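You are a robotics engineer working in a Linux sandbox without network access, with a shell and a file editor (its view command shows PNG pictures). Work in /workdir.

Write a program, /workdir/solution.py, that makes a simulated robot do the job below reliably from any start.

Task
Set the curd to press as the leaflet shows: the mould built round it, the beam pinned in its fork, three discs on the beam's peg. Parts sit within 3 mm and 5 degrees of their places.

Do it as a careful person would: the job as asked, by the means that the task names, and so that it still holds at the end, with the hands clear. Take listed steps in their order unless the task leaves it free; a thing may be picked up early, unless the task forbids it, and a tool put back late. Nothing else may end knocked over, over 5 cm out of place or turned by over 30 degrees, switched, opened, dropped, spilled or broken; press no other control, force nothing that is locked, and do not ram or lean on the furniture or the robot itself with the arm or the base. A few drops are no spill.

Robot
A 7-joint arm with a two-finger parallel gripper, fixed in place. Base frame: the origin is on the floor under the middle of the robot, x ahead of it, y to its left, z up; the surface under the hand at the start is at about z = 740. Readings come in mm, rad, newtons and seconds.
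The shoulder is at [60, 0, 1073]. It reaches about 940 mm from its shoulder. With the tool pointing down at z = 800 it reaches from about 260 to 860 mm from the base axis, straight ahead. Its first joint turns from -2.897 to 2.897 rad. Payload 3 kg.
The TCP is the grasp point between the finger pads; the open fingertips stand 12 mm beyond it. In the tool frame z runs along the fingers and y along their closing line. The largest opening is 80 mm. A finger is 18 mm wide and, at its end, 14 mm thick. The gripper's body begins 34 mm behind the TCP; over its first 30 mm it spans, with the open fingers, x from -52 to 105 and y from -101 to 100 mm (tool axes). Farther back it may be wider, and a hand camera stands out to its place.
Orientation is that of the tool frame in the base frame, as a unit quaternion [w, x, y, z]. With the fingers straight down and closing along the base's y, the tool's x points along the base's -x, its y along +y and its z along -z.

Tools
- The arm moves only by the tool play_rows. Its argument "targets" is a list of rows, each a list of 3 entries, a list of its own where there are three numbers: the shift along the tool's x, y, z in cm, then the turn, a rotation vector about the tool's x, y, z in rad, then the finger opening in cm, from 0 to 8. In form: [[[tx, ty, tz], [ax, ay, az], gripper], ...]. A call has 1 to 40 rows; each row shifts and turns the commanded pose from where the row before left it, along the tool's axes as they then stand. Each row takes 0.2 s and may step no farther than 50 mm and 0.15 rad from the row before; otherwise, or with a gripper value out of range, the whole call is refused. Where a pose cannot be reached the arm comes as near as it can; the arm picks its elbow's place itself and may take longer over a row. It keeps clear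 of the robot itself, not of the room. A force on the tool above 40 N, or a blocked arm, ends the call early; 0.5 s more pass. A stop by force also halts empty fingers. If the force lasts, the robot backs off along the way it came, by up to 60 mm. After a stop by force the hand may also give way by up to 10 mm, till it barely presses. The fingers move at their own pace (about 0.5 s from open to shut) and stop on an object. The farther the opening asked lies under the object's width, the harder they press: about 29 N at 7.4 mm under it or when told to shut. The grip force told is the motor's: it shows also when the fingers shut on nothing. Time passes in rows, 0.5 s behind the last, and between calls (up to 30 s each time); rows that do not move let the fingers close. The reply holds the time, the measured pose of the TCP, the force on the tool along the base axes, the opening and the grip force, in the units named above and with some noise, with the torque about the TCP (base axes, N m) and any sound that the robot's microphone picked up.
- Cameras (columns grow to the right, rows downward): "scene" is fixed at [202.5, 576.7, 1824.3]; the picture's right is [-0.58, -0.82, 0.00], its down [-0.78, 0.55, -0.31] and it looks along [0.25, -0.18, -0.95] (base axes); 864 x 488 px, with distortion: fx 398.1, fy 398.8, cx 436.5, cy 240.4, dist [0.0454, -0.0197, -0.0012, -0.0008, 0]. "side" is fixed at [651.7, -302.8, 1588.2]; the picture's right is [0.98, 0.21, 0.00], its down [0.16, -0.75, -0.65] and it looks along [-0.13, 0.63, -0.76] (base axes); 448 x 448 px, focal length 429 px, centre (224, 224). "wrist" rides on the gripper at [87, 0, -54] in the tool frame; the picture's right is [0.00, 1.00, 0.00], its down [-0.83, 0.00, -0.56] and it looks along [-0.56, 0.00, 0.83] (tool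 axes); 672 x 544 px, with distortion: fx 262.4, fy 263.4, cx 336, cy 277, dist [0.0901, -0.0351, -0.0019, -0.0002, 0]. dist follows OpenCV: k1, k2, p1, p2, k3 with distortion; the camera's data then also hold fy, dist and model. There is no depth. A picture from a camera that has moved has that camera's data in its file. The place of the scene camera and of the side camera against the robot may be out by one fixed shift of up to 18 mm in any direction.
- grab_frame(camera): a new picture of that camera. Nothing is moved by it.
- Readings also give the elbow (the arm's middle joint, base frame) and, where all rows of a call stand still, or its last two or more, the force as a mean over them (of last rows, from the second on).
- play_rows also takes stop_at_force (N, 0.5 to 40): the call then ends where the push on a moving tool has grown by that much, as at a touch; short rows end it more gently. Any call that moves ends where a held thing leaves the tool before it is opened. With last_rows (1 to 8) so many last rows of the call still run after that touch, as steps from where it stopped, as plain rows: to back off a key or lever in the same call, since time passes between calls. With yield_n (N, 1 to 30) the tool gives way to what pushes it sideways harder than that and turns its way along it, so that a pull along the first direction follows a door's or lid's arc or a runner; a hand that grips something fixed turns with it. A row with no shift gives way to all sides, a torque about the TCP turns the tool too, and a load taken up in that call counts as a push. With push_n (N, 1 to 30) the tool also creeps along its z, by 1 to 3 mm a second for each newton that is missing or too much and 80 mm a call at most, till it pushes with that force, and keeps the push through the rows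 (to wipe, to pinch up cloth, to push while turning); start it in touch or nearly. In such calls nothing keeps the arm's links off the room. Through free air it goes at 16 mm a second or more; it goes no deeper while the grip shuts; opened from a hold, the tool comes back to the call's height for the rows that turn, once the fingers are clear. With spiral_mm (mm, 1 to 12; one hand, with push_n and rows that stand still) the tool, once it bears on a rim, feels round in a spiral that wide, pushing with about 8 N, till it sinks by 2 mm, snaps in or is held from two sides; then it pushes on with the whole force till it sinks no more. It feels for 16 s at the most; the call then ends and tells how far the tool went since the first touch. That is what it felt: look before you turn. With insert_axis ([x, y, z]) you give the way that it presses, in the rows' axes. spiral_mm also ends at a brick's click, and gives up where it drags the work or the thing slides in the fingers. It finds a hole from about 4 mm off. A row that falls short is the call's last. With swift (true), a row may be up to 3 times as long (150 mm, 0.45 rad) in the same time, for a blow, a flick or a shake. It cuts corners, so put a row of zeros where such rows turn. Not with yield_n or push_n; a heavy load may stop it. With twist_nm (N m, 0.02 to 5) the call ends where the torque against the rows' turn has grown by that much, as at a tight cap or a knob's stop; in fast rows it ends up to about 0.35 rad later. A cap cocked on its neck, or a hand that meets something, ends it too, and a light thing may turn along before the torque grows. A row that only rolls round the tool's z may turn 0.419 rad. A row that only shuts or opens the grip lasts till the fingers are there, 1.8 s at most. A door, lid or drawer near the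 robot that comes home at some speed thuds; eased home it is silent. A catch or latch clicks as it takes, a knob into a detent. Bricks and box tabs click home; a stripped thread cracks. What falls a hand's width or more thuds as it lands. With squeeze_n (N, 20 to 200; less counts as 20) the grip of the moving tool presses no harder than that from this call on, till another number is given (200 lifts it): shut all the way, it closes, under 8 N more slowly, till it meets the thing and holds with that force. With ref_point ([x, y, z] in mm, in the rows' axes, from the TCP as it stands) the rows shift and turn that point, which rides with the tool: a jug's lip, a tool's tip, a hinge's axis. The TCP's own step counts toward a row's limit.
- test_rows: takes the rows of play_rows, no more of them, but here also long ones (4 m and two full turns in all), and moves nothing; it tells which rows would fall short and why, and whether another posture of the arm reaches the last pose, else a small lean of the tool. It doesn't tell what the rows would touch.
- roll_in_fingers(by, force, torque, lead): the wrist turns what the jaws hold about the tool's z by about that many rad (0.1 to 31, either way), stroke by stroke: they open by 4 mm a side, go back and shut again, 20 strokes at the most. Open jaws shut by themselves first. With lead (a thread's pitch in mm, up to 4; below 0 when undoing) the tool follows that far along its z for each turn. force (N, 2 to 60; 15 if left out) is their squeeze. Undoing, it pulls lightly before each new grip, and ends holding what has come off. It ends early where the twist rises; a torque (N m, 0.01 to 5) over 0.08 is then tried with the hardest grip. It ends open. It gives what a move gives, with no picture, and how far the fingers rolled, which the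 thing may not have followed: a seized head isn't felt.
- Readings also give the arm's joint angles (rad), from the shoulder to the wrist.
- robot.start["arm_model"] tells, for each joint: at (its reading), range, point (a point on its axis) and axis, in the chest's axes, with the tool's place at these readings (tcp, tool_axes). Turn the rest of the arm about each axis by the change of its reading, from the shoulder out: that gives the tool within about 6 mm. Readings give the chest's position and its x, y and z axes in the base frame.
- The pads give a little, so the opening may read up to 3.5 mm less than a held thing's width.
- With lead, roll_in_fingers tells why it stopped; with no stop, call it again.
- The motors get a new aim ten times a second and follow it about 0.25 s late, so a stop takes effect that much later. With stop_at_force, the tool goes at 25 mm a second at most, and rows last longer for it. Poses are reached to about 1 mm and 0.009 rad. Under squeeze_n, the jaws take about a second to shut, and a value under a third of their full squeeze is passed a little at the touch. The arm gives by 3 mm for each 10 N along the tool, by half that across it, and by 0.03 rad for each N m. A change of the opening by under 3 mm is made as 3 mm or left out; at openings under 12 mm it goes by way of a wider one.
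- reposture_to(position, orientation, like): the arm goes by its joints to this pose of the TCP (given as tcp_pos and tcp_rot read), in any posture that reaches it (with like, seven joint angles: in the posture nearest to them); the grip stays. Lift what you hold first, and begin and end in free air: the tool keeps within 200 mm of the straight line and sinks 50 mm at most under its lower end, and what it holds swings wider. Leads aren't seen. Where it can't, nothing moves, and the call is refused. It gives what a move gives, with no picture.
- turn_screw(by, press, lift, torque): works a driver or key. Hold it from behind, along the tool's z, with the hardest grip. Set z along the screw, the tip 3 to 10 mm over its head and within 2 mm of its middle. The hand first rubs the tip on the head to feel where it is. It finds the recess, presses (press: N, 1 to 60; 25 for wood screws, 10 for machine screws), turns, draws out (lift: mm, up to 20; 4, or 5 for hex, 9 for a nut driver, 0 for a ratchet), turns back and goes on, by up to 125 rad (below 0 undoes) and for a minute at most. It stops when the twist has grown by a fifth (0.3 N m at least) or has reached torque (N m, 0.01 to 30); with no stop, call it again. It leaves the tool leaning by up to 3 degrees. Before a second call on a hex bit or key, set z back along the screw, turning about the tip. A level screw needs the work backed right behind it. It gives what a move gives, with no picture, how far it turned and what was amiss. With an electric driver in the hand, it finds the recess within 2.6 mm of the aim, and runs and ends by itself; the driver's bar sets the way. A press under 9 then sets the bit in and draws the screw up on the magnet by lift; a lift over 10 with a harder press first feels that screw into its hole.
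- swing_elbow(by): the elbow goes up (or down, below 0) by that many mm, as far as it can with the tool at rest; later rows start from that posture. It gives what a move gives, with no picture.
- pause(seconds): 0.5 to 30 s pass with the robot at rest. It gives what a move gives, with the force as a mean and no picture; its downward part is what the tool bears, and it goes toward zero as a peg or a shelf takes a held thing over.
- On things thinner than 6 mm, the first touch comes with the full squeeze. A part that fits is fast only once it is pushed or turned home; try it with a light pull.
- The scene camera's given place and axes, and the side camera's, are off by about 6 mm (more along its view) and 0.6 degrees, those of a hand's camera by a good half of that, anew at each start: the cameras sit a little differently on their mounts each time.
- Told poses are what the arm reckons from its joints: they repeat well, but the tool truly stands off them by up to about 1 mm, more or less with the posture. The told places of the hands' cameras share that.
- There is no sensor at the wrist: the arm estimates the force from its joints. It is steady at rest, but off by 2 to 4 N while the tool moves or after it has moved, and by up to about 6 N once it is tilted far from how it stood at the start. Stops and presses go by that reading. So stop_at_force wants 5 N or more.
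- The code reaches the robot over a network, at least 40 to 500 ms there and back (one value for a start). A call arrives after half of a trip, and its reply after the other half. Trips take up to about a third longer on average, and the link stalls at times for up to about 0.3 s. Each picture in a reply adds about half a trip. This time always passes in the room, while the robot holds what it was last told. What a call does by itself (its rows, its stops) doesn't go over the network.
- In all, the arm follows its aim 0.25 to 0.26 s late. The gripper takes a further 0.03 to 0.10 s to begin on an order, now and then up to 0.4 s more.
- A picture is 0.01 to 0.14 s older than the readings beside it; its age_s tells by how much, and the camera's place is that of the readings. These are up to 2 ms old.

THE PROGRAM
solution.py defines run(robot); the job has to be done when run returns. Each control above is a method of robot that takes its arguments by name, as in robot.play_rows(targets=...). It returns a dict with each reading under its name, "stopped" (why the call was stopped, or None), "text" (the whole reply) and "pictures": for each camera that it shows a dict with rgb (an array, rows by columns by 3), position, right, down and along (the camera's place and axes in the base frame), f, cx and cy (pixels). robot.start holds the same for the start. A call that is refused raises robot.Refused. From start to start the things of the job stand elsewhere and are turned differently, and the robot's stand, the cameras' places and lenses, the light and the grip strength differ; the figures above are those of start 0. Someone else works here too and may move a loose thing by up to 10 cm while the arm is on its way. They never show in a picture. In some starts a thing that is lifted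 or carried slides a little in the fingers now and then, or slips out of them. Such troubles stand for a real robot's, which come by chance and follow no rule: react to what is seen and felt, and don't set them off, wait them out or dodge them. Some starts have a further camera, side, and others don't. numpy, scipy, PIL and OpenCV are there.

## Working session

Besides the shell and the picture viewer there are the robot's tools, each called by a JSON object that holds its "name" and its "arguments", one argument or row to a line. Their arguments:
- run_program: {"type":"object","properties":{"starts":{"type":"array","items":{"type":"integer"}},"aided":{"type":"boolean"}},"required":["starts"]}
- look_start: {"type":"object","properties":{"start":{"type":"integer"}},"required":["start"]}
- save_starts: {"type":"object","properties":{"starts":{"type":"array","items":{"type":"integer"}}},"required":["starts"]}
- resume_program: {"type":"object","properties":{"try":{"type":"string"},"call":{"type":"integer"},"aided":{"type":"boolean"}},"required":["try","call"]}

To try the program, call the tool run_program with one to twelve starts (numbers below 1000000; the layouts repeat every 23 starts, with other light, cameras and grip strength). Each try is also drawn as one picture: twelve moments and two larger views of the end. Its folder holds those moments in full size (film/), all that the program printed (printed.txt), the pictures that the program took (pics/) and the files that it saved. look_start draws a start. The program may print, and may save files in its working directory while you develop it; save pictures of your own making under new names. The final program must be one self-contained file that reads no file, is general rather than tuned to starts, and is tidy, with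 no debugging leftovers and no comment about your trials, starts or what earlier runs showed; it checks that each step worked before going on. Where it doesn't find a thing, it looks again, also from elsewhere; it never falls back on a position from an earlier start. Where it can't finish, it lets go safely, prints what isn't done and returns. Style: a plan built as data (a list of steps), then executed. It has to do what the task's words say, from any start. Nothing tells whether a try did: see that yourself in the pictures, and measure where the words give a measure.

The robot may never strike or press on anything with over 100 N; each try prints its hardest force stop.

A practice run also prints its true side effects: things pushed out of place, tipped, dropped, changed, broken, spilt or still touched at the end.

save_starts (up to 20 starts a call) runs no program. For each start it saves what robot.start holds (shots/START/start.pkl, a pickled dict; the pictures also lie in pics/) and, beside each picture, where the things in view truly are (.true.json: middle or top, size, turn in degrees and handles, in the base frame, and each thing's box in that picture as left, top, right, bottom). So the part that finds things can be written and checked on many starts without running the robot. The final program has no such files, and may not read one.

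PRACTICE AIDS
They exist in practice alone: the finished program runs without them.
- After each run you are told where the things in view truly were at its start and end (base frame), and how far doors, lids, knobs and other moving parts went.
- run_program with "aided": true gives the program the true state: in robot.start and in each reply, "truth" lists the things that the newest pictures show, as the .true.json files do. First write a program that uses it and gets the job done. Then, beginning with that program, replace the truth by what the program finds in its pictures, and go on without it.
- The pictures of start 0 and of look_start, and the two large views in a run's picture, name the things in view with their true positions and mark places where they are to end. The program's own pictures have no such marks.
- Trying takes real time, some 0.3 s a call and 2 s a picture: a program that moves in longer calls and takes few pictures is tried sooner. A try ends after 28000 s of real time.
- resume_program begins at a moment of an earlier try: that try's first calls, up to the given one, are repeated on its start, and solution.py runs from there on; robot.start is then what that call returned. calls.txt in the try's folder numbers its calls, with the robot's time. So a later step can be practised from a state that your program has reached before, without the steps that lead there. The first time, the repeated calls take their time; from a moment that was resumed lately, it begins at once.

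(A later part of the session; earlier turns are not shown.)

```bash
cd /workdir && cat src/h_*.py
```

```text
# ---------------------------------------------------------------- the plan


class Leg:
    """A stretch of a part's way in, which ends `height` mm before the part's place. Along x and y, the side by
    the fingers is dipped by `dip` (rad) and the part is shifted toward that side by `shift`. Where a rim is in
    the way, spots `grid` mm apart are tried. A `snug` leg may end at a touch, which later legs allow for."""

    def __init__(self, height, grid=(9, 9), dip=(0, 0), shift=(0, 0), snug=False, force=6.0):
        self.height, self.grid, self.snug, self.force = height, grid, snug, force
        self.dip, self.shift = np.array(dip), np.array(shift)

    def spots(self):
        """Where to try after a touch: the same spot, as the force reading is rough, and then round it."""
        steps = [np.arange(-int(3.3 / step), int(3.3 / step) + 1) * step for step in self.grid]
        spots = sorted(np.stack(np.meshgrid(*steps), -1).reshape(-1, 2), key=np.linalg.norm)
        return spots[:5] + spots[:21]


class Step:
    """Bring a part of a kind to the pose `at` in the frame of the built thing of the kind `base`.
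    It comes in against the z of `axes` from `rim` mm away, by its legs."""

    def __init__(self, text, kind, base, at, rim, legs, axes=UPRIGHT, tight=False, tolerance=2.3):
        self.text, self.kind, self.base, self.at, self.rim, self.legs = text, kind, base, at, rim, legs
        self.axes, self.tight, self.tolerance = axes, tight, tolerance

    def place(self, bodies):
        return built_from(self.base, bodies)[0].pose @ self.at


def corner_first(height, dip, level, grid):
    """Legs that dip one corner into an opening, slide it to the opening's corner and level the part there."""
    return [Leg(height, (2, 2), dip, (-2, -2)), Leg(height, dip=dip, shift=(1.2, 1.2), snug=True),
            Leg(level, grid, shift=(1.2, 1.2)), Leg(HOME, grid)]


HOME = -3.5
END_FIRST = [Leg(7, (2.5, 0.5), (0.09, 0), (-1.8, 0)), Leg(7, dip=(0.09, 0), shift=(2.5, 0), snug=True),
             Leg(2.9, (0.6, 9), shift=(2.5, 0)), Leg(HOME, (0.6, 9), shift=(2.1, 0))]
SLOT_BY_SLOT = [Leg(50, (9, 0.55), (0.06, 0), (2, 0)), Leg(37, (9, 0.4), (0.06, 0)), Leg(22, (0.5, 9), (0.06, 0)),
                Leg(18, (0.5, 9)), Leg(HOME, (0.5, 0.5))]
PLAN = [
    Step("beaker into its recess", BEAKER, PRESS, flat(0, RECESS_Y, RECESS_Z), 8, [Leg(HOME, (1.6, 1.6))]),
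    Step("drain board onto the plinth", DRAIN, PRESS, flat(0, 0, PLINTH_Z), 16,
         corner_first(10.5, (0.06, 0.08), 2, (1.1, 1.1))),
    *(Step(f"short board into the {side} groove", SHORT, DRAIN, flat(x, 0, GROOVE_Z, np.pi / 2), 21, END_FIRST,
           tight=True) for side, x in (("inner", -GROOVE_X), ("outer", GROOVE_X))),
    Step("curd between the boards", CURD, DRAIN, flat(0, 0, FLOOR_Z), 60, [Leg(HOME, (1.5, 9))]),
    *(Step(f"long board onto the {side} slots", LONG, DRAIN, flat(0, y, FLOOR_Z), 62, SLOT_BY_SLOT, tight=True)
      for side, y in (("far", SLOT_Y), ("near", -SLOT_Y))),
    Step("pressing board onto the curd", LID, DRAIN, flat(0, 0, FLOOR_Z + CURD_H), 22,
         corner_first(17.5, (0.075, 0.12), 10, (1.0, 1.0))),
    Step("pressing peg into its socket", PEG, LID, flat(0, 0, LID_H - SPIGOT_H), 13, [Leg(HOME, (1.4, 1.4))],
         tight=True),
    Step("beam into the fork", BEAM, PRESS, frame(HINGE - BEAM_HOLE), 31, [Leg(20, (9, 0.7)), Leg(-1)], tolerance=1.7),
    Step("hinge pin through fork and beam", PIN, PRESS, frame(HINGE - FORK_HALF * Y), PIN_SHANK,
         [Leg(22, (1.5, 1.5), force=12), Leg(-5, force=26)], axes=frame(rot=np.pi / 2 * X), tight=True),
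    *(Step(f"disc {i + 1} onto the beam's peg", DISC, BEAM, flat(BEAM_PEG_X, 0, BEAM_H + i * DISC_H),
           BEAM_PEG_H - i * DISC_H, [Leg(HOME, (1.5, 1.5))], tight=True, tolerance=3.5) for i in range(3)),
]
PARK = Step("onto the table", None, PRESS, UPRIGHT, 6, [Leg(HOME)])


# ---------------------------------------------------------------- carrying it out

GENTLE = (BEAKER, CURD)
AWKWARD = 4.0
TRIES = 10
IN_HAND, SLID = (0.5, 0.5, 0.5, 0.004, 0.004, 0.004), (4.0, 0.5, 4.0, 0.004, 0.08, 0.004)
IN_PLACE = (3.0, 3.0, 2.0, 0.03, 0.03, 0.04)
TIPS = [frame(3 * UP, 0.05 * axis) for axis in (X, -X, Y, -Y)] + [frame(7 * UP)]


def lie_of(body):
    """The index of the lie that a part is nearest to."""
    return int(np.argmax([max(T[2, :3] @ lie[2, :3] for T in alike(body.kind, body.pose)) for lie in LIES[body.kind]]))


def hold_score(kind, pose, view, slack=1.5):
    """How well a view confirms a held part's pose, by the edges that a slide between the pads would shift."""
    share, count = support(kind.shape, pose, [view], [], slack + 1.5 * (kind is CURD), upright=0.08)
    return share * min(count / 6, 1)


def slides(body, tool):
    """The poses to which a held part may have sagged and swung between the pads."""
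    across = unit(np.cross(tool[:3, 1], UP))
    for sag, aside, turn in product(range(-3, 28, 3), (0, -4, 4), np.arange(-0.72, 0.73, 0.06)):
        yield shifted(tool @ frame(rot=turn * Y) @ inv(tool) @ body.pose, aside * across - sag * UP)


def misfit(body, pose):
    """How far (mm) and by what angle a pose is off a part's goal."""
    spot = BEAM_HOLE if body.kind is BEAM else body.shape.centre
    return np.linalg.norm(apply(pose, spot) - apply(body.goal, spot)), np.linalg.norm(offset(pose, body.goal)[3:])


class Job:
    """Carries out steps. `part` is the thing being reached for, `glance` the last view of it in the hand."""

    def __init__(self, robot):
        self.room, self.part, self.glance = Room(robot), None, None
        self.arm, self.planner = self.room.arm, self.room.planner

    # ---- choosing what to do

    def undone(self, steps):
        return [step for step in steps if all(body.built is not step for body in self.room.bodies)]

    def direct(self, step, bodies):
        """The part and the move that take a step most easily; the move has no grip if none does."""
        goal, options = step.place(bodies), []
        run_up = (goal @ step.axes)[:3, 2] * step.rim * (step.axes is not UPRIGHT)
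        for body in bodies:
            if body.kind is step.kind and not body.built:
                limit = min((move.cost for _, move in options), default=np.inf)
                move = self.planner.transfer(body.kind, body.pose, [goal], without(bodies, body), run_up, limit)
                options.append((body, move))
        if not options:
            raise Trouble(f"the {step.kind.name} is not to be seen")
        return min(options, key=lambda option: (option[1].grip is None, option[1].cost))

    def parking(self, body, lie):
        """Poses on free parts of the table in which a part can wait."""
        bodies = self.room.others(body)
        bodies += [Body(BEAM, bodies[0].pose @ frame(HINGE - BEAM_HOLE))]
        radius = np.linalg.norm(apply(lie, body.shape.points - body.shape.centre)[:, :2] - lie[:2, 3], axis=1).max()
        centred = shifted(lie, -apply(lie, body.shape.centre) * (1, 1, 0))
        turns = np.linspace(0, 2 * np.pi, 1 if body.kind.round and abs(lie[2, 2]) > 0.99 else 12, endpoint=False)
        return [flat(*spot, turn) @ centred for spot in self.room.free_spots(radius, bodies, body.middle) for turn in turns]

    def detour(self, body, limit=np.inf):
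        """The best move of a part to a handy place on the table: turned toward upright, or ready for that turn."""
        kind, others, lie = body.kind, self.room.others(body), lie_of(body)
        turned = self.parking(body, LIES[kind][max(lie - 1, 0)])
        move = self.planner.transfer(kind, body.pose, turned, others, limit=limit)
        if move.grip or lie == 0:
            return move
        ready = (T for T in self.parking(body, LIES[kind][lie]) if self.planner.transfer(kind, T, turned, others).grip)
        return self.planner.transfer(kind, body.pose, list(islice(ready, 3)), others, limit=limit)

    def in_the_way(self):
        """Parts that the growing press would make hard to get at, with how hard."""
        future = {Body(body.kind, body.pose, body.built): body for body in self.room.bodies}
        bodies, hard = list(future), []
        for step in PLAN:
            body, move = self.direct(step, bodies)
            if move.cost > AWKWARD:
                hard.append((future[body], move.cost))
            bodies = without(bodies, body) + [Body(body.kind, step.place(bodies), step)]
        return hard

    # ---- handling

    def measure(self, body, views):
        """Fit a loose part anew, provided that the newest picture still shows it there."""
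        others = self.room.others(body)
        score, pose = best_fit(body.kind, beside(body.pose, 4), views[-1:], others)
        if score < 0.45:
            raise Trouble(f"the {body.kind.name} is not where it was")
        same = [view for view in views if evidence(body.kind, pose, [view], others) > 0.7 * score]
        body.pose = refine(body.shape, pose, same, others, reaches=(3, 2, 2), prior=body.pose)

    def take(self, body, move):
        """Look at the part from above, go down beside it, grip it and draw it out."""
        room, arm, views = self.room, self.arm, []
        self.part, body.pose, hold = body, move.source, inv(move.source) @ move.pick
        P = apply(body.pose, body.shape.points) - move.pick[:3, 3]
        over = max(P[np.linalg.norm(P[:, :2], axis=1) < 55, 2].max() + 24, 20)
        room.travel(raised(move.pick, over + 60))
        arm.grip(move.opening)
        for height in (over + 60, over):
            arm.move(raised(body.pose @ hold, height), within=2.0)
            views.append(room.look())
            self.measure(body, views)
        target = body.pose @ hold
        arm.move(raised(target, over - 6))
        if not any(arm.feel(target, 3.0, pace=3.0, force=7.0) for _ in range(2)):
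            raise Trouble(f"the fingers met something beside the {body.kind.name}")
        arm.grip(0, squeeze_n=20 if body.kind in GENTLE else 200)
        if not move.grip.width - 4 < arm.width < move.grip.width + 3:
            raise Trouble(f"the fingers did not get the {body.kind.name}")
        room.held, body.holder, body.built, arm.held_width = body, None, None, arm.width
        room.in_hand = frame((inv(arm.tool) @ target)[:3, 3] * (1, 0, 1)) @ inv(move.grip.pose)
        self.part = self.glance = None
        self.draw_out()

    def draw_out(self):
        """Free the held part: the pin comes out of the fork along its axis, all else upward."""
        room, arm = self.room, self.arm
        pose, hinge = arm.tool @ room.in_hand, room.bodies[0].pose @ frame(HINGE)
        if room.held.kind is PIN and distance(pose, hinge) < FORK_HALF + PIN_SHANK + 3:
            arm.move(shifted(arm.aim, -(PIN_SHANK + 8) * hinge[:3, 1]), pace=3, within=3.0)
        arm.move(raised(arm.aim, 20), pace=5, within=3.0)

    def drag(self, body):
        """Slide a part that cannot be gripped to where it can, with the shut fingertips on top of it."""
        room, arm = self.room, self.arm
        tool, shift = self.planner.drag(body, room.others(body), lambda pose: room.on_table(pose[:3, 3], 40))
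        if tool is None:
            raise Trouble(f"there is no way to grip the {body.kind.name}")
        self.part, hold = body, inv(body.pose) @ tool
        room.travel(raised(tool, 70))
        self.measure(body, [room.look()])
        arm.grip(0)
        arm.move(raised(body.pose @ hold, 6))
        arm.feel(raised(body.pose @ hold, -6), 0, force=5.0)
        pressed = raised(arm.tool, -3.5)
        arm.play([pressed] * 2)
        arm.play(straight(pressed, shifted(pressed, shift), 4), stop_at_force=14)
        body.pose = shifted(body.pose, (arm.tool - pressed)[:3, 3] * (1, 1, 0))
        self.recover()

    def check_hand(self, view):
        """See how the part sits between the fingers, as it was or slid; tells whether that is plain to see."""
        room, body = self.room, self.room.held
        pose = refine(body.shape, body.pose, [view], [], IN_HAND, (3, 2, 2), view.tool)
        score, before, self.glance = hold_score(body.kind, pose, view), self.glance, view
        if score < 0.7 and before:
            still = Still([before, view])
            score = hold_score(body.kind, pose, still)
            starts = sorted(slides(body, view.tool), key=lambda T: -hold_score(body.kind, T, still, 4))[:8]
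            fits = [refine(body.shape, T, [still], [], SLID, axes=view.tool) for T in starts]
            slid = max(fits, key=lambda T: hold_score(body.kind, T, still))
            if hold_score(body.kind, slid, still) > max(score + 0.15, 0.5):
                score, pose = hold_score(body.kind, slid, still), slid
        body.pose, room.in_hand = pose, inv(view.tool) @ pose
        return score > (0.45 if before else 0.7)

    def carry(self, target):
        """Take the held part to above a tool pose, with a look at it before and after the way across."""
        room, arm = self.room, self.arm
        for end in (lambda: arm.aim, target):
            room.travel(self.planner.clear_above(end(), *room.setting()))
            for _ in range(3):
                if self.check_hand(room.look()):
                    break
                arm.move(raised(arm.aim, 20), within=3.0)

    def set_down(self, step, entry, goal):
        """Bring the held part before its place, line it up by sight, and feel it in."""
        room, arm, seat, taken = self.room, self.arm, inv(entry) @ goal, self.room.in_hand
        sides = np.where((seat @ inv(room.in_hand))[:2, 3] >= 0, 1, -1)

        def tool_at(leg, height, aside):
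            dip = sides * leg.dip
            motion = frame((*(sides * leg.shift + aside), height), (-dip[1], dip[0], 0))
            return inv(room.skew) @ entry @ motion @ seat @ inv(room.in_hand)

        def position():
            return (inv(entry) @ room.skew @ arm.tool @ room.in_hand @ inv(seat))[:3, 3]

        def go_in():
            aside = np.zeros(2)
            for leg in step.legs:
                near = 1.8 - min(leg.height, 0)
                spots, centre, depth = [], aside, np.inf
                while not arm.feel(tool_at(leg, leg.height, aside), 0.5 if leg.snug else near, force=leg.force):
                    if leg.snug:
                        aside = np.where(leg.shift, position()[:2] - sides * leg.shift, aside)
                        break
                    if position()[2] < depth - 2.5:
                        spots, centre, depth = leg.spots(), aside, position()[2]
                    if not spots:
                        return False
                    aside, above = centre + spots.pop(0), position()[2] + 2.5
                    arm.follow([shifted(arm.aim, 2.5 * entry[:3, 2]), tool_at(leg, above, aside)])
            return True

        def before_place(height):
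            slid = np.linalg.norm(offset(room.in_hand, taken) * (1, 1, 1, 60, 60, 60)) > 4
            if slid and np.isinf(self.planner.cost(goal @ inv(room.in_hand), arm.width + PLAY, room.others(room.held))):
                raise Trouble(f"the {room.held.kind.name} has slid too far in the fingers")
            return tool_at(step.legs[0], step.rim + height, (0, 0))

        room.skew = np.eye(4)
        self.carry(lambda: raised(before_place(10), 20))
        for _ in range(3):
            for height in (10, 25, 8, 25, 8):
                arm.move(before_place(height))
                view = room.look()
                plain = self.check_hand(view if step is PARK else room.anchor(view, step.base))
                if plain and distance(arm.tool, before_place(height)) < 1.5:
                    break
            arm.move(before_place(4), within=0.6)
            if go_in():
                return
            arm.move(shifted(arm.aim, (step.rim + 25 - position()[2]) * entry[:3, 2]), pace=3, within=3.0)
            self.glance = room.look()
        raise Trouble(f"the {room.held.kind.name} does not go in")

    def let_go(self):
        room, arm, body = self.room, self.arm, self.room.held
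        body.pose, room.held, self.part = room.skew @ arm.tool @ room.in_hand, None, body
        arm.grip(arm.width + 2 * PLAY + 1)
        self.rise()
        self.part = None

    def rise(self):
        """Take the empty hand up until it has room to open, and open it."""
        self.arm.move(self.planner.clear_above(raised(self.arm.aim, 30), 80, self.room.bodies), pace=7, within=3.0)
        self.arm.grip(80)

    def park(self, goal):
        self.set_down(PARK, flat(*goal[:2, 3], TABLE_Z), goal)
        self.let_go()

    def put_aside(self, body, limit=np.inf):
        """Bring a part to where it is easier to take; tells whether there was a way within the limit."""
        move = self.detour(body, limit)
        if move.grip:
            self.take(body, move)
            self.park(move.goal)
        elif np.isinf(limit):
            self.drag(body)
        return bool(move.grip) or np.isinf(limit)

    # ---- checking

    def judge(self, body, views):
        """Fit a part near its goal: whether it is to be seen there at all, and its pose."""
        others = self.room.others(body)
        if body.built:
            share, count = support(body.shape, body.pose, views, others, 2.0)
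            if count < 100 or share > 0.75:
                return True, body.pose
        starts = beside(body.goal, 3)[:5] + [body.pose] + [body.goal @ tip for tip in TIPS]
        score, pose = best_fit(body.kind, starts, views, others, IN_PLACE)
        return score > (0.2 if body.built else 0.5), pose

    def inspect(self, step, body):
        """See that a part has come to sit in its place, and that what was built before still does."""
        room, middle = self.room, apply(body.goal, BEAM_HOLE if body.kind is BEAM else body.shape.centre)
        doubtful = dict.fromkeys([part for part in room.bodies[1:] if part.built] + [body])
        views = [room.anchor(room.look(), step.base)]
        for turns in ((1.5, 0), (-1.3, 2.9)):
            views += [room.anchor(view, step.base) for view in room.look_at(middle, turns, 190, (0.7, 0.45, 0.9, 0.2))]
            for part in list(doubtful):
                seen, pose = doubtful[part] = self.judge(part, views)
                far, angle = misfit(part, pose)
                if seen and part.built and far < part.built.tolerance + 1 and angle < 0.08:
                    del doubtful[part]
                elif seen and part is body and far < step.tolerance and angle < 0.06:
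                    del doubtful[part]
                    body.pose = nudged(body.goal, offset(pose, body.goal) * (1, 1, 0, 0, 0, 1) * (not step.tight))
                    body.built, room.bodies = step, room.others(body) + [body]
            if not doubtful:
                return
        for part, (seen, pose) in doubtful.items():
            part.built, part.pose = None, pose
            if not seen:
                room.lose(part)
        room.find_lost()

    # ---- going through the plan

    def attempt(self, step):
        """Take a step, or do what has to come before it."""
        room, goal = self.room, step.place(self.room.bodies)
        later = [body for body in room.bodies if body.built in PLAN[PLAN.index(step):]]
        if any(gap(step.kind.shape, raised(goal, height), *body, 0) < -1.5 for body in later for height in range(0, 150, 10)):
            self.put_aside(later[-1])
            return
        body, move = self.direct(step, room.bodies)
        if move.cost > AWKWARD + 2 and self.put_aside(body, move.cost - 2):
            return
        self.take(body, move)
        self.set_down(step, goal @ step.axes, move.goal)
        self.let_go()
        body.goal = move.goal
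        self.inspect(step, body)

    def advance(self, steps):
        """Work on the first of the steps that is not done; tells whether all are."""
        for step in self.undone(steps)[:1]:
            self.attempt(step)
        return not self.undone(steps)

    def make_way(self):
        """Move aside the parts that would be hard to get at later; tells whether none is left to move."""
        moved = [self.put_aside(body, cost - 1.5) and np.isinf(cost)
                 for body, cost in self.in_the_way() if lie_of(body) == 0 and not body.holder]
        return not any(moved)

    def put_down(self):
        """Set the held part on the table: upright if the hand can do that, and else turned as it is."""
        room, body = self.room, self.room.held
        self.draw_out()
        grip, as_it_is = Grip(inv(room.in_hand), self.arm.width, 0), frame(rot=(self.arm.tool @ room.in_hand)[:3, :3])
        for lie in (*LIES[body.kind], raised(as_it_is, -lowest(body.shape, as_it_is))):
            cost, goal = self.planner.put(body.kind, grip, self.parking(body, lie), room.others(body))
            if np.isfinite(cost):
                return self.park(goal)
        raise Trouble(f"there is no place to put the {body.kind.name} down")

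    def free_hand(self):
        """Put down what is still held, and take the hand clear."""
        room, arm = self.room, self.arm
        if room.held and arm.width > arm.held_width - 3.5:
            return self.put_down()
        if room.held:
            self.part, room.held.pose, room.held = room.held, arm.tool @ room.in_hand, None
        arm.grip(arm.opening or (arm.width > 3) * (arm.width + 2 * PLAY))
        self.rise()

    def recover(self):
        """After trouble: free the hand and find again what may have been moved."""
        room = self.room
        self.free_hand()
        part, self.part = self.part, None
        if part:
            holder = part.holder
            moved = holder and evidence(holder.kind, holder.pose, [room.look()], room.others(holder)) < 0.3
            room.lose(holder if moved else part)
        room.find_lost()

    def insist(self, action, *args):
        """Repeat an action until it says that it is done, recovering from troubles; else tells what is wrong."""
        reason, troubled = "it does not come to sit right", False
        for _ in range(TRIES):
            try:
                if troubled:
                    self.recover()
                troubled = False
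                if action(*args):
                    return None
            except (Trouble, self.room.robot.Refused) as trouble:
                reason, troubled = str(trouble), True
        with suppress(Trouble, self.room.robot.Refused):
            self.free_hand()
        return reason


def run(robot):
    job = Job(robot)
    reason = job.insist(job.room.survey)
    if not reason:
        job.insist(job.make_way)
    for count in range(len(PLAN)):
        reason = reason or job.insist(job.advance, PLAN[:count + 1])
    if reason:
        print(f"Stopped: {reason}. Not done: " + "; ".join(step.text for step in job.undone(PLAN)) + ".")
    else:
        print("The curd is set to press.")
```

```bash
cd /workdir && cat src/a_*.py src/b_*.py
```

```text
from contextlib import suppress
from itertools import dropwhile, islice, product

import cv2
import numpy as np
from scipy.spatial import cKDTree
from scipy.spatial.transform import Rotation

# ---------------------------------------------------------------- poses (4 x 4 matrices, mm and rad)

X, Y, UP = np.eye(3)


def unit(v):
    v = np.asarray(v, float)
    return v / np.maximum(np.linalg.norm(v, axis=-1, keepdims=True), 1e-12)


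def wrap(angle, period=2 * np.pi):
    return (angle + period / 2) % period - period / 2


def frame(pos=(0, 0, 0), rot=(0, 0, 0)):
    """Pose from a position and a rotation vector or matrix."""
    T = np.eye(4)
    rot = np.asarray(rot, float)
    T[:3, :3] = rot if rot.ndim == 2 else cv2.Rodrigues(rot)[0]
    T[:3, 3] = pos
    return T


def flat(x, y, z, yaw=0.0):
    return frame((x, y, z), (0, 0, yaw))


def inv(T):
    return frame(-T[:3, :3].T @ T[:3, 3], T[:3, :3].T)


def apply(T, points):
    return np.asarray(points, float) @ T[:3, :3].T + T[:3, 3]


def rotvec(R):
    return Rotation.from_matrix(R[:3, :3]).as_rotvec()


def yaw_of(T):
    return np.arctan2(T[1, 0] - T[0, 1], T[0, 0] + T[1, 1])


def shifted(T, by):
    return frame(T[:3, 3] + by, T[:3, :3])


def raised(T, dz):
    return shifted(T, (0, 0, dz))


def nudged(T, step):
    """T moved by step[:3] and turned about its own origin by step[3:], both in the outer axes."""
    return frame(T[:3, 3] + step[:3], frame(rot=step[3:])[:3, :3] @ T[:3, :3])


def offset(T, ref):
    """The step by which ref has to be nudged to become T."""
    return np.r_[T[:3, 3] - ref[:3, 3], rotvec(T[:3, :3] @ ref[:3, :3].T)]


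# ---------------------------------------------------------------- shapes


class Round:
    """A cylinder or cone from `foot` along a coordinate axis."""

    def __init__(self, foot, length, radius, top_radius=None, axis=2):
        self.foot, self.length = np.array(foot, float), length
        self.radii = (radius, radius if top_radius is None else top_radius)
        self.axis, self.u, self.v = np.roll(np.eye(3), -axis, 0)

    def depth(self, P):
        """Signed distance, below zero inside."""
        d = P - self.foot
        h = d @ self.axis
        radius = np.interp(h, (0, self.length), self.radii)
        return outside(np.stack([np.hypot(d @ self.u, d @ self.v) - radius,
                                 np.abs(h - self.length / 2) - self.length / 2], -1))

    def rims(self):
        """Points, tangents and two cross directions of both end circles."""
        for h, radius in zip((0, self.length), self.radii):
            a = np.linspace(0, 2 * np.pi, int(np.clip(round(radius / 2) * 6, 24, 72)), endpoint=False)
            out = np.outer(np.cos(a), self.u) + np.outer(np.sin(a), self.v)
            yield self.foot + h * self.axis + radius * out, np.cross(self.axis, out), out, self.axis + 0 * out

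    def outline(self, eye):
        """Points and tangents of the two side lines seen from `eye`."""
        d = eye - self.foot
        radius, slope = self.radii[0], (self.radii[1] - self.radii[0]) / self.length
        ratio = (radius + slope * (d @ self.axis)) / max(np.hypot(d @ self.u, d @ self.v), 1e-6)
        h = np.linspace(0.1, 0.9, int(self.length / 2.5) + 2) * self.length
        for side in (-1, 1) if abs(ratio) < 1 else ():
            a = np.arctan2(d @ self.v, d @ self.u) + side * np.arccos(ratio)
            out = np.cos(a) * self.u + np.sin(a) * self.v
            line = self.axis + slope * out
            yield self.foot + radius * out + np.outer(h, line), unit(line) + 0 * h[:, None]

    def entry(self, eye, rays, shrink):
        """Where each ray enters and leaves, in ray lengths."""
        e = eye - self.foot
        eu, ev, eh = e @ self.u, e @ self.v, e @ self.axis
        du, dv, dh = rays @ self.u, rays @ self.v, rays @ self.axis + 1e-9
        a, b = du * du + dv * dv + 1e-9, eu * du + ev * dv
        disc = b * b - a * (eu * eu + ev * ev - (min(self.radii) - shrink) ** 2)
        root = np.sqrt(np.maximum(disc, 0))
        h0, h1 = (shrink - eh) / dh, (self.length - shrink - eh) / dh
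        return (np.maximum((-b - root) / a, np.minimum(h0, h1)),
                np.where(disc > 0, np.minimum((root - b) / a, np.maximum(h0, h1)), -np.inf))


def outside(q):
    return np.linalg.norm(np.maximum(q, 0), axis=-1) + np.minimum(q.max(-1), 0)


class Shape:
    """Boxes (x0, x1, y0, y1, z0, z1) and rounds, less round holes."""

    def __init__(self, boxes=(), rounds=(), holes=(), spacing=3.0):
        spans = np.sort(np.array(boxes, float).reshape(-1, 3, 2), 2)
        self.lo, self.hi = spans[:, :, 0], spans[:, :, 1]
        self.rounds, self.holes, self.spacing = list(rounds), list(holes), spacing
        lines = list(self.lines())
        P, tangent, u, v = (np.vstack(part) for part in zip(*lines))
        line = np.concatenate([np.full(len(found[0]), i) for i, found in enumerate(lines)])
        filled = sum(self.depth(P + 0.2 * (a * u + b * v)) < 0 for a in (-1, 1) for b in (-1, 1))
        sharp = filled % 2 == 1
        self.points, self.tangents, self.line = P[sharp], tangent[sharp], line[sharp]
        self.convex = filled[sharp] == 1
        self.bounds = np.array([P.min(0), P.max(0)])
        self.centre = self.bounds.mean(0)
        self.radius = np.linalg.norm(P - self.centre, axis=1).max()

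    def lines(self):
        for lo, hi in zip(self.lo, self.hi):
            for k in range(3):
                along, u, v = np.roll(np.eye(3), -k, 0)
                n = max(2, int(round((hi[k] - lo[k]) / self.spacing)))
                steps = (np.arange(n)[:, None] + 0.5) / n * along
                for corner in (0 * u, u, v, u + v):
                    yield lo + (steps + corner) * (hi - lo), along + 0 * steps, u + 0 * steps, v + 0 * steps
        for piece in self.rounds + self.holes:
            yield from piece.rims()

    def depth(self, P, solid=False):
        """Signed distance of points from the surface, below zero inside; `solid` fills the holes."""
        d = np.full(len(P), np.inf)
        if len(self.lo):
            d = outside(np.abs(P[:, None] - (self.lo + self.hi) / 2) - (self.hi - self.lo) / 2).min(1)
        for piece in self.rounds:
            d = np.minimum(d, piece.depth(P))
        for hole in () if solid else self.holes:
            d = np.maximum(d, -hole.depth(P))
        return d

    def edges(self, eye):
        """Points, tangents, line numbers and convexity of all creases and of the outlines seen from `eye`."""
        parts = [(self.points, self.tangents, self.line, self.convex)]
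        for piece in self.rounds:
            for P, tangent in piece.outline(eye):
                parts.append((P, tangent, np.full(len(P), 1000 + len(parts)), np.ones(len(P), bool)))
        return [np.concatenate(part) for part in zip(*parts)]

    def hit(self, eye, rays, shrink=0.0):
        """How many ray lengths from `eye` each ray meets the shape; inf where it misses."""
        first = np.full(len(rays), np.inf)
        aim = self.centre - eye
        near = np.flatnonzero((unit(rays) @ aim) ** 2 > aim @ aim - self.radius ** 2)
        rays, spans = rays[near], []
        for lo, hi in zip(self.lo + shrink, self.hi - shrink):
            a, b = (lo - eye)[:, None] / (rays.T + 1e-9), (hi - eye)[:, None] / (rays.T + 1e-9)
            spans.append((np.minimum(a, b).max(0), np.maximum(a, b).min(0)))
        spans += [piece.entry(eye, rays, shrink) for piece in self.rounds]
        for enter, leave in spans:
            first[near] = np.minimum(first[near], np.where((enter < leave) & (enter > 0), enter, np.inf))
        return first


class Cushion(Shape):
    """A box with rounded edges, which shows nothing but its outline."""

    def __init__(self, box, rounding):
        super().__init__([box])
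        inward = np.tile((rounding, -rounding), 3)
        self.rounding, self.core, self.body = rounding, Shape([box + inward]), Shape([box + 0.3 * inward])

    def edges(self, eye):
        core = self.core
        out = unit(np.cross(core.tangents, core.points - eye))
        P = core.points + self.rounding * out * np.sign((out * (core.points - core.centre)).sum(1))[:, None]
        on_outline = core.depth(P) > 0.999 * self.rounding
        return P[on_outline], core.tangents[on_outline], core.line[on_outline], core.convex[on_outline]

    def hit(self, eye, rays, shrink=0.0):
        return self.body.hit(eye, rays, shrink)


class Group:
    """Several shapes that keep their places to each other, in the frame `pose`."""

    def __init__(self, bodies, pose):
        self.parts = [(shape, inv(pose) @ T) for shape, T in bodies]

    def edges(self, eye):
        found = []
        for i, (shape, T) in enumerate(self.parts):
            P, tangents, line, convex = shape.edges(apply(inv(T), eye))
            found.append((apply(T, P), tangents @ T[:3, :3].T, line + 2000 * i, convex))
        return [np.concatenate(part) for part in zip(*found)]

    def hit(self, eye, rays, shrink=0.0):
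        return np.min([shape.hit(apply(inv(T), eye), rays @ T[:3, :3], shrink) for shape, T in self.parts], 0)


def gap(shape, pose, other, other_pose, far):
    """The least distance between two shapes, below zero if they overlap; at most `far`."""
    apart = pose[:3, :3] @ shape.centre + pose[:3, 3] - other_pose[:3, :3] @ other.centre - other_pose[:3, 3]
    if apart @ apart > (shape.radius + other.radius + far) ** 2:
        return far
    T = inv(other_pose) @ pose
    for a, b, into in ((shape, other, T), (other, shape, inv(T))):
        P = apply(into, a.points)
        P = P[((P > b.bounds[0] - far) & (P < b.bounds[1] + far)).all(1)]
        if len(P):
            far = min(far, b.depth(P, solid=True).min())
    return far


# ---------------------------------------------------------------- the kit
# The press's frame has its origin on the table under the middle of the plinth, x from the post toward
# the discs and y away from the beaker. A part's frame is turned as the part lies in the finished press.


def both(box, axis):
    """A box and its mirror image."""
    mirror = list(box)
    mirror[2 * axis], mirror[2 * axis + 1] = -box[2 * axis + 1], -box[2 * axis]
    return [box, tuple(mirror)]


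class Kind:
    """A sort of thing. It looks the same after 1 / `symmetry` of a turn (None: any); `patch` has its colour."""

    def __init__(self, name, shape, colour, symmetry=1, patch=None):
        self.name, self.shape, self.colour, self.patch = name, shape, colour, patch or shape
        self.round, self.symmetry = symmetry is None, symmetry or 1
        low, high = self.patch.bounds
        P = np.random.default_rng(0).uniform(low, high, (4000, 3))
        self.core = P[self.patch.depth(P, solid=True) < -1][:150]


TABLE_Z = 740.0
PLINTH_Z, RECESS_Y, RECESS_Z = 56.0, -93.6, 6.0
HINGE = np.array([-160.2, 0, 184.3])
FORK_HALF, FORK_TOP = 20.3, 203.0
GROOVE_X, GROOVE_Z, FLOOR_Z, SLOT_Y = 49.0, 5.5, 12.4, 32.0
CURD_H, LID_H, SPIGOT_H, PEG_H, DISC_H = 44.0, 30.0, 12.5, 42.3, 12.0
BEAM_H, BEAM_HOLE, BEAM_PEG_X, BEAM_PEG_H = 21.8, np.array([-145.0, 0, 11.5]), 140.0, 45.5
PIN_SHANK = 45.0
RACK_SLOTS, RACK_FLOOR = (-57, -19, 19, 57), 6.0
CRADLE, REST_HOLE = flat(30, -23.3, 22), np.array([-25.0, 0, 18.0])

PRESS = Kind("press", Shape(
    [(-189.8, 100, -125, 70, 0, 13.8), (-81.8, 81.8, -61.8, 61.8, 13.8, PLINTH_Z),
     *both((76, 81.8, -61.8, 61.8, PLINTH_Z, 62.4), 0), (-76, 76, 56, 61.8, PLINTH_Z, 62.4),
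     *both((20.5, 76, -61.8, -56, PLINTH_Z, 62.4), 0), (-178, -142.3, -FORK_HALF, FORK_HALF, 13.8, 172.5),
     *both((-178, -142.3, 8.7, FORK_HALF, 172.5, FORK_TOP), 1)],
    [Round((x, y, 13.8), 0.6, 3.8) for x in (-178, 90) for y in (-113, 58)],
    [Round((0, RECESS_Y, RECESS_Z), 13.8 - RECESS_Z, 23.7),
     Round(HINGE - (0, FORK_HALF, 0), 2 * FORK_HALF, 4.2, axis=1)], spacing=4.0), "wood")
BEAKER = Kind("beaker", Shape([], [Round((0, 0, 0), 44, 21.8, 26)], [Round((0, 0, 3), 41, 19.8, 23.5)]), "blue", None)
DRAIN = Kind("drain board", Shape(
    [(-75, 75, -55, 55, 0, GROOVE_Z), (-44.6, 44.6, -45.4, 45.4, GROOVE_Z, FLOOR_Z),
     *both((53.4, 69, -45.4, 45.4, GROOVE_Z, FLOOR_Z), 0), *both((-69, 69, 45.4, 49, GROOVE_Z, FLOOR_Z), 1),
     *both((69, 75, -55, 55, GROOVE_Z, 24.2), 0),
     (-69, 69, 49, 55, GROOVE_Z, 24.2), *both((9, 69, -55, -49, GROOVE_Z, 24.2), 0),
     (-9, 9, -55, -49, GROOVE_Z, FLOOR_Z), (-9, 9, -77.8, -55, 4, 10.4),
     *both((9, 13, -77.8, -55, 4, 18.3), 0)]), "pine")
SHORT = Kind("short board", Shape(
    [(-45, 45, -4, 4, 0, 35.8), (-27.45, 27.45, -4, 4, 35.8, 66.2), *both((36.55, 45, -4, 4, 35.8, 66.2), 0)],
    spacing=2.0), "brown", 2)
LONG = Kind("long board", Shape(
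    [(-63, 63, -4, 4, 30, 59.3), (-44.5, 44.5, -4, 4, 0, 30), *both((53.5, 63, -4, 4, 0, 30), 0)],
    spacing=2.0), "pine", 2)
CURD = Kind("curd", Cushion((-41.9, 41.9, -25, 25, 0.2, 43.3), 5.6), "cloth", 2)
LID = Kind("pressing board", Shape([(-44, 44, -27, 27, 0, 12)], [Round((0, 0, 12), LID_H - 12, 14)],
                                   [Round((0, 0, 16), LID_H - 16, 7.2)]), "pine", 2)
PEG = Kind("pressing peg", Shape([], [Round((0, 0, 0), SPIGOT_H, 5.8),
                                      Round((0, 0, SPIGOT_H), PEG_H - SPIGOT_H, 10.8)]), "brown", None)
BEAM = Kind("beam", Shape([(-160, 160, -8, 8, 0, BEAM_H)],
                          [Round((BEAM_PEG_X, 0, BEAM_H), BEAM_PEG_H - 4, 5),
                           Round((BEAM_PEG_X, 0, BEAM_H + BEAM_PEG_H - 4), 4, 4.9, 3.6)],
                          [Round(BEAM_HOLE - (0, 8, 0), 16, 4.3, axis=1)]), "pine")
KNOB = [Round((0, -19.2, 0), 2.2, 7.8, 9.5, axis=1), Round((0, -17, 0), 15.9, 9.5, axis=1)]
PIN = Kind("hinge pin", Shape([], [*KNOB, Round((0, -1.1, 0), PIN_SHANK - 1.9, 3.7, axis=1),
                                   Round((0, PIN_SHANK - 3, 0), 3, 3.6, 2.0, axis=1)]), "red", patch=Shape([], KNOB))
DISC = Kind("disc", Shape([], [Round((0, 0, 0), DISC_H, 25.9)], [Round((0, 0, 0), DISC_H, 6)]), "iron", None)
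RACK = Kind("board rack", Shape(
    [(-72, 72, -71.4, 71.4, 0, RACK_FLOOR), *both((64.3, 72, -71.4, 71.4, RACK_FLOOR, 19.3), 0),
     (-64.3, 64.3, -14.1, 14.1, RACK_FLOOR, 19.3), *both((-64.3, 64.3, 23.9, 52.1, RACK_FLOOR, 19.3), 1),
     *both((-64.3, 64.3, 61.9, 71.4, RACK_FLOOR, 19.3), 1)], spacing=4.0), "wood", 2)
REST = Kind("pin rest", Shape(
    [(-50, 50, -22, 22, 0, 17.8), (21.2, 25.1, -22, 22, 17.8, 23.7), (34.9, 38.8, -22, 22, 17.8, 23.7),
     (25.3, 34.7, -43.7, -22, 0, 12.7)], [], [Round(REST_HOLE - (0, 0, 13), 12.8, 8)]), "brown")
LEAFLET = Kind("leaflet", Shape([(-211, 211, 0, 3, 0, 300)], spacing=10.0), "paper")
LEAFLET_LEAN = frame((0, 0, 3), (-0.52, 0, 0))
CONTENTS = {RACK: [(kind, flat(0, y, RACK_FLOOR)) for kind, y in zip((SHORT, SHORT, LONG, LONG), RACK_SLOTS)],
            REST: [(PIN, CRADLE)]}


def lowest(shape, pose):
    return (shape.points @ pose[2, :3]).min() + pose[2, 3]


def lying(kind, *turns):
    """The kind's poses on a level surface at height 0 when it is turned by each of the rotation vectors (degrees)."""
    return [raised(T, -lowest(kind.shape, T)) for T in (frame(rot=np.radians(turn)) for turn in turns)]


# How each part can come to rest. From each of these ways, one turn in the hand leads to the one before it.
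UPRIGHT = np.eye(4)
LIES = {
    BEAKER: [UPRIGHT, *lying(BEAKER, (0, 84.5, 0), (0, 180, 0))],
    DRAIN: [UPRIGHT],
    SHORT: [UPRIGHT, *lying(SHORT, (0, 90, 0), (90, 0, 0))],
    LONG: [UPRIGHT, *lying(LONG, (0, 90, 0), (90, 0, 0))],
    CURD: [UPRIGHT],
    LID: [UPRIGHT, *lying(LID, (0, 90, 0), (0, 180, 0))],
    PEG: [UPRIGHT, *lying(PEG, (0, 90, 0), (0, 180, 0))],
    BEAM: [UPRIGHT],
    PIN: lying(PIN, (-7.6, 0, 0), (90, 0, 0)),
    DISC: [UPRIGHT, *lying(DISC, (0, 90, 0))],
}


class Body:
    """A thing in the room with its believed pose. `built` is the step that has brought it to its `goal`,
    and `holder` the thing that it stands in."""

    def __init__(self, kind, pose, built=None, holder=None):
        self.kind, self.shape, self.pose, self.goal = kind, kind.shape, pose, pose
        self.built, self.holder = built, holder

    def __iter__(self):
        return iter((self.shape, self.pose))

    @property
    def middle(self):
        return apply(self.pose, self.shape.centre)
```

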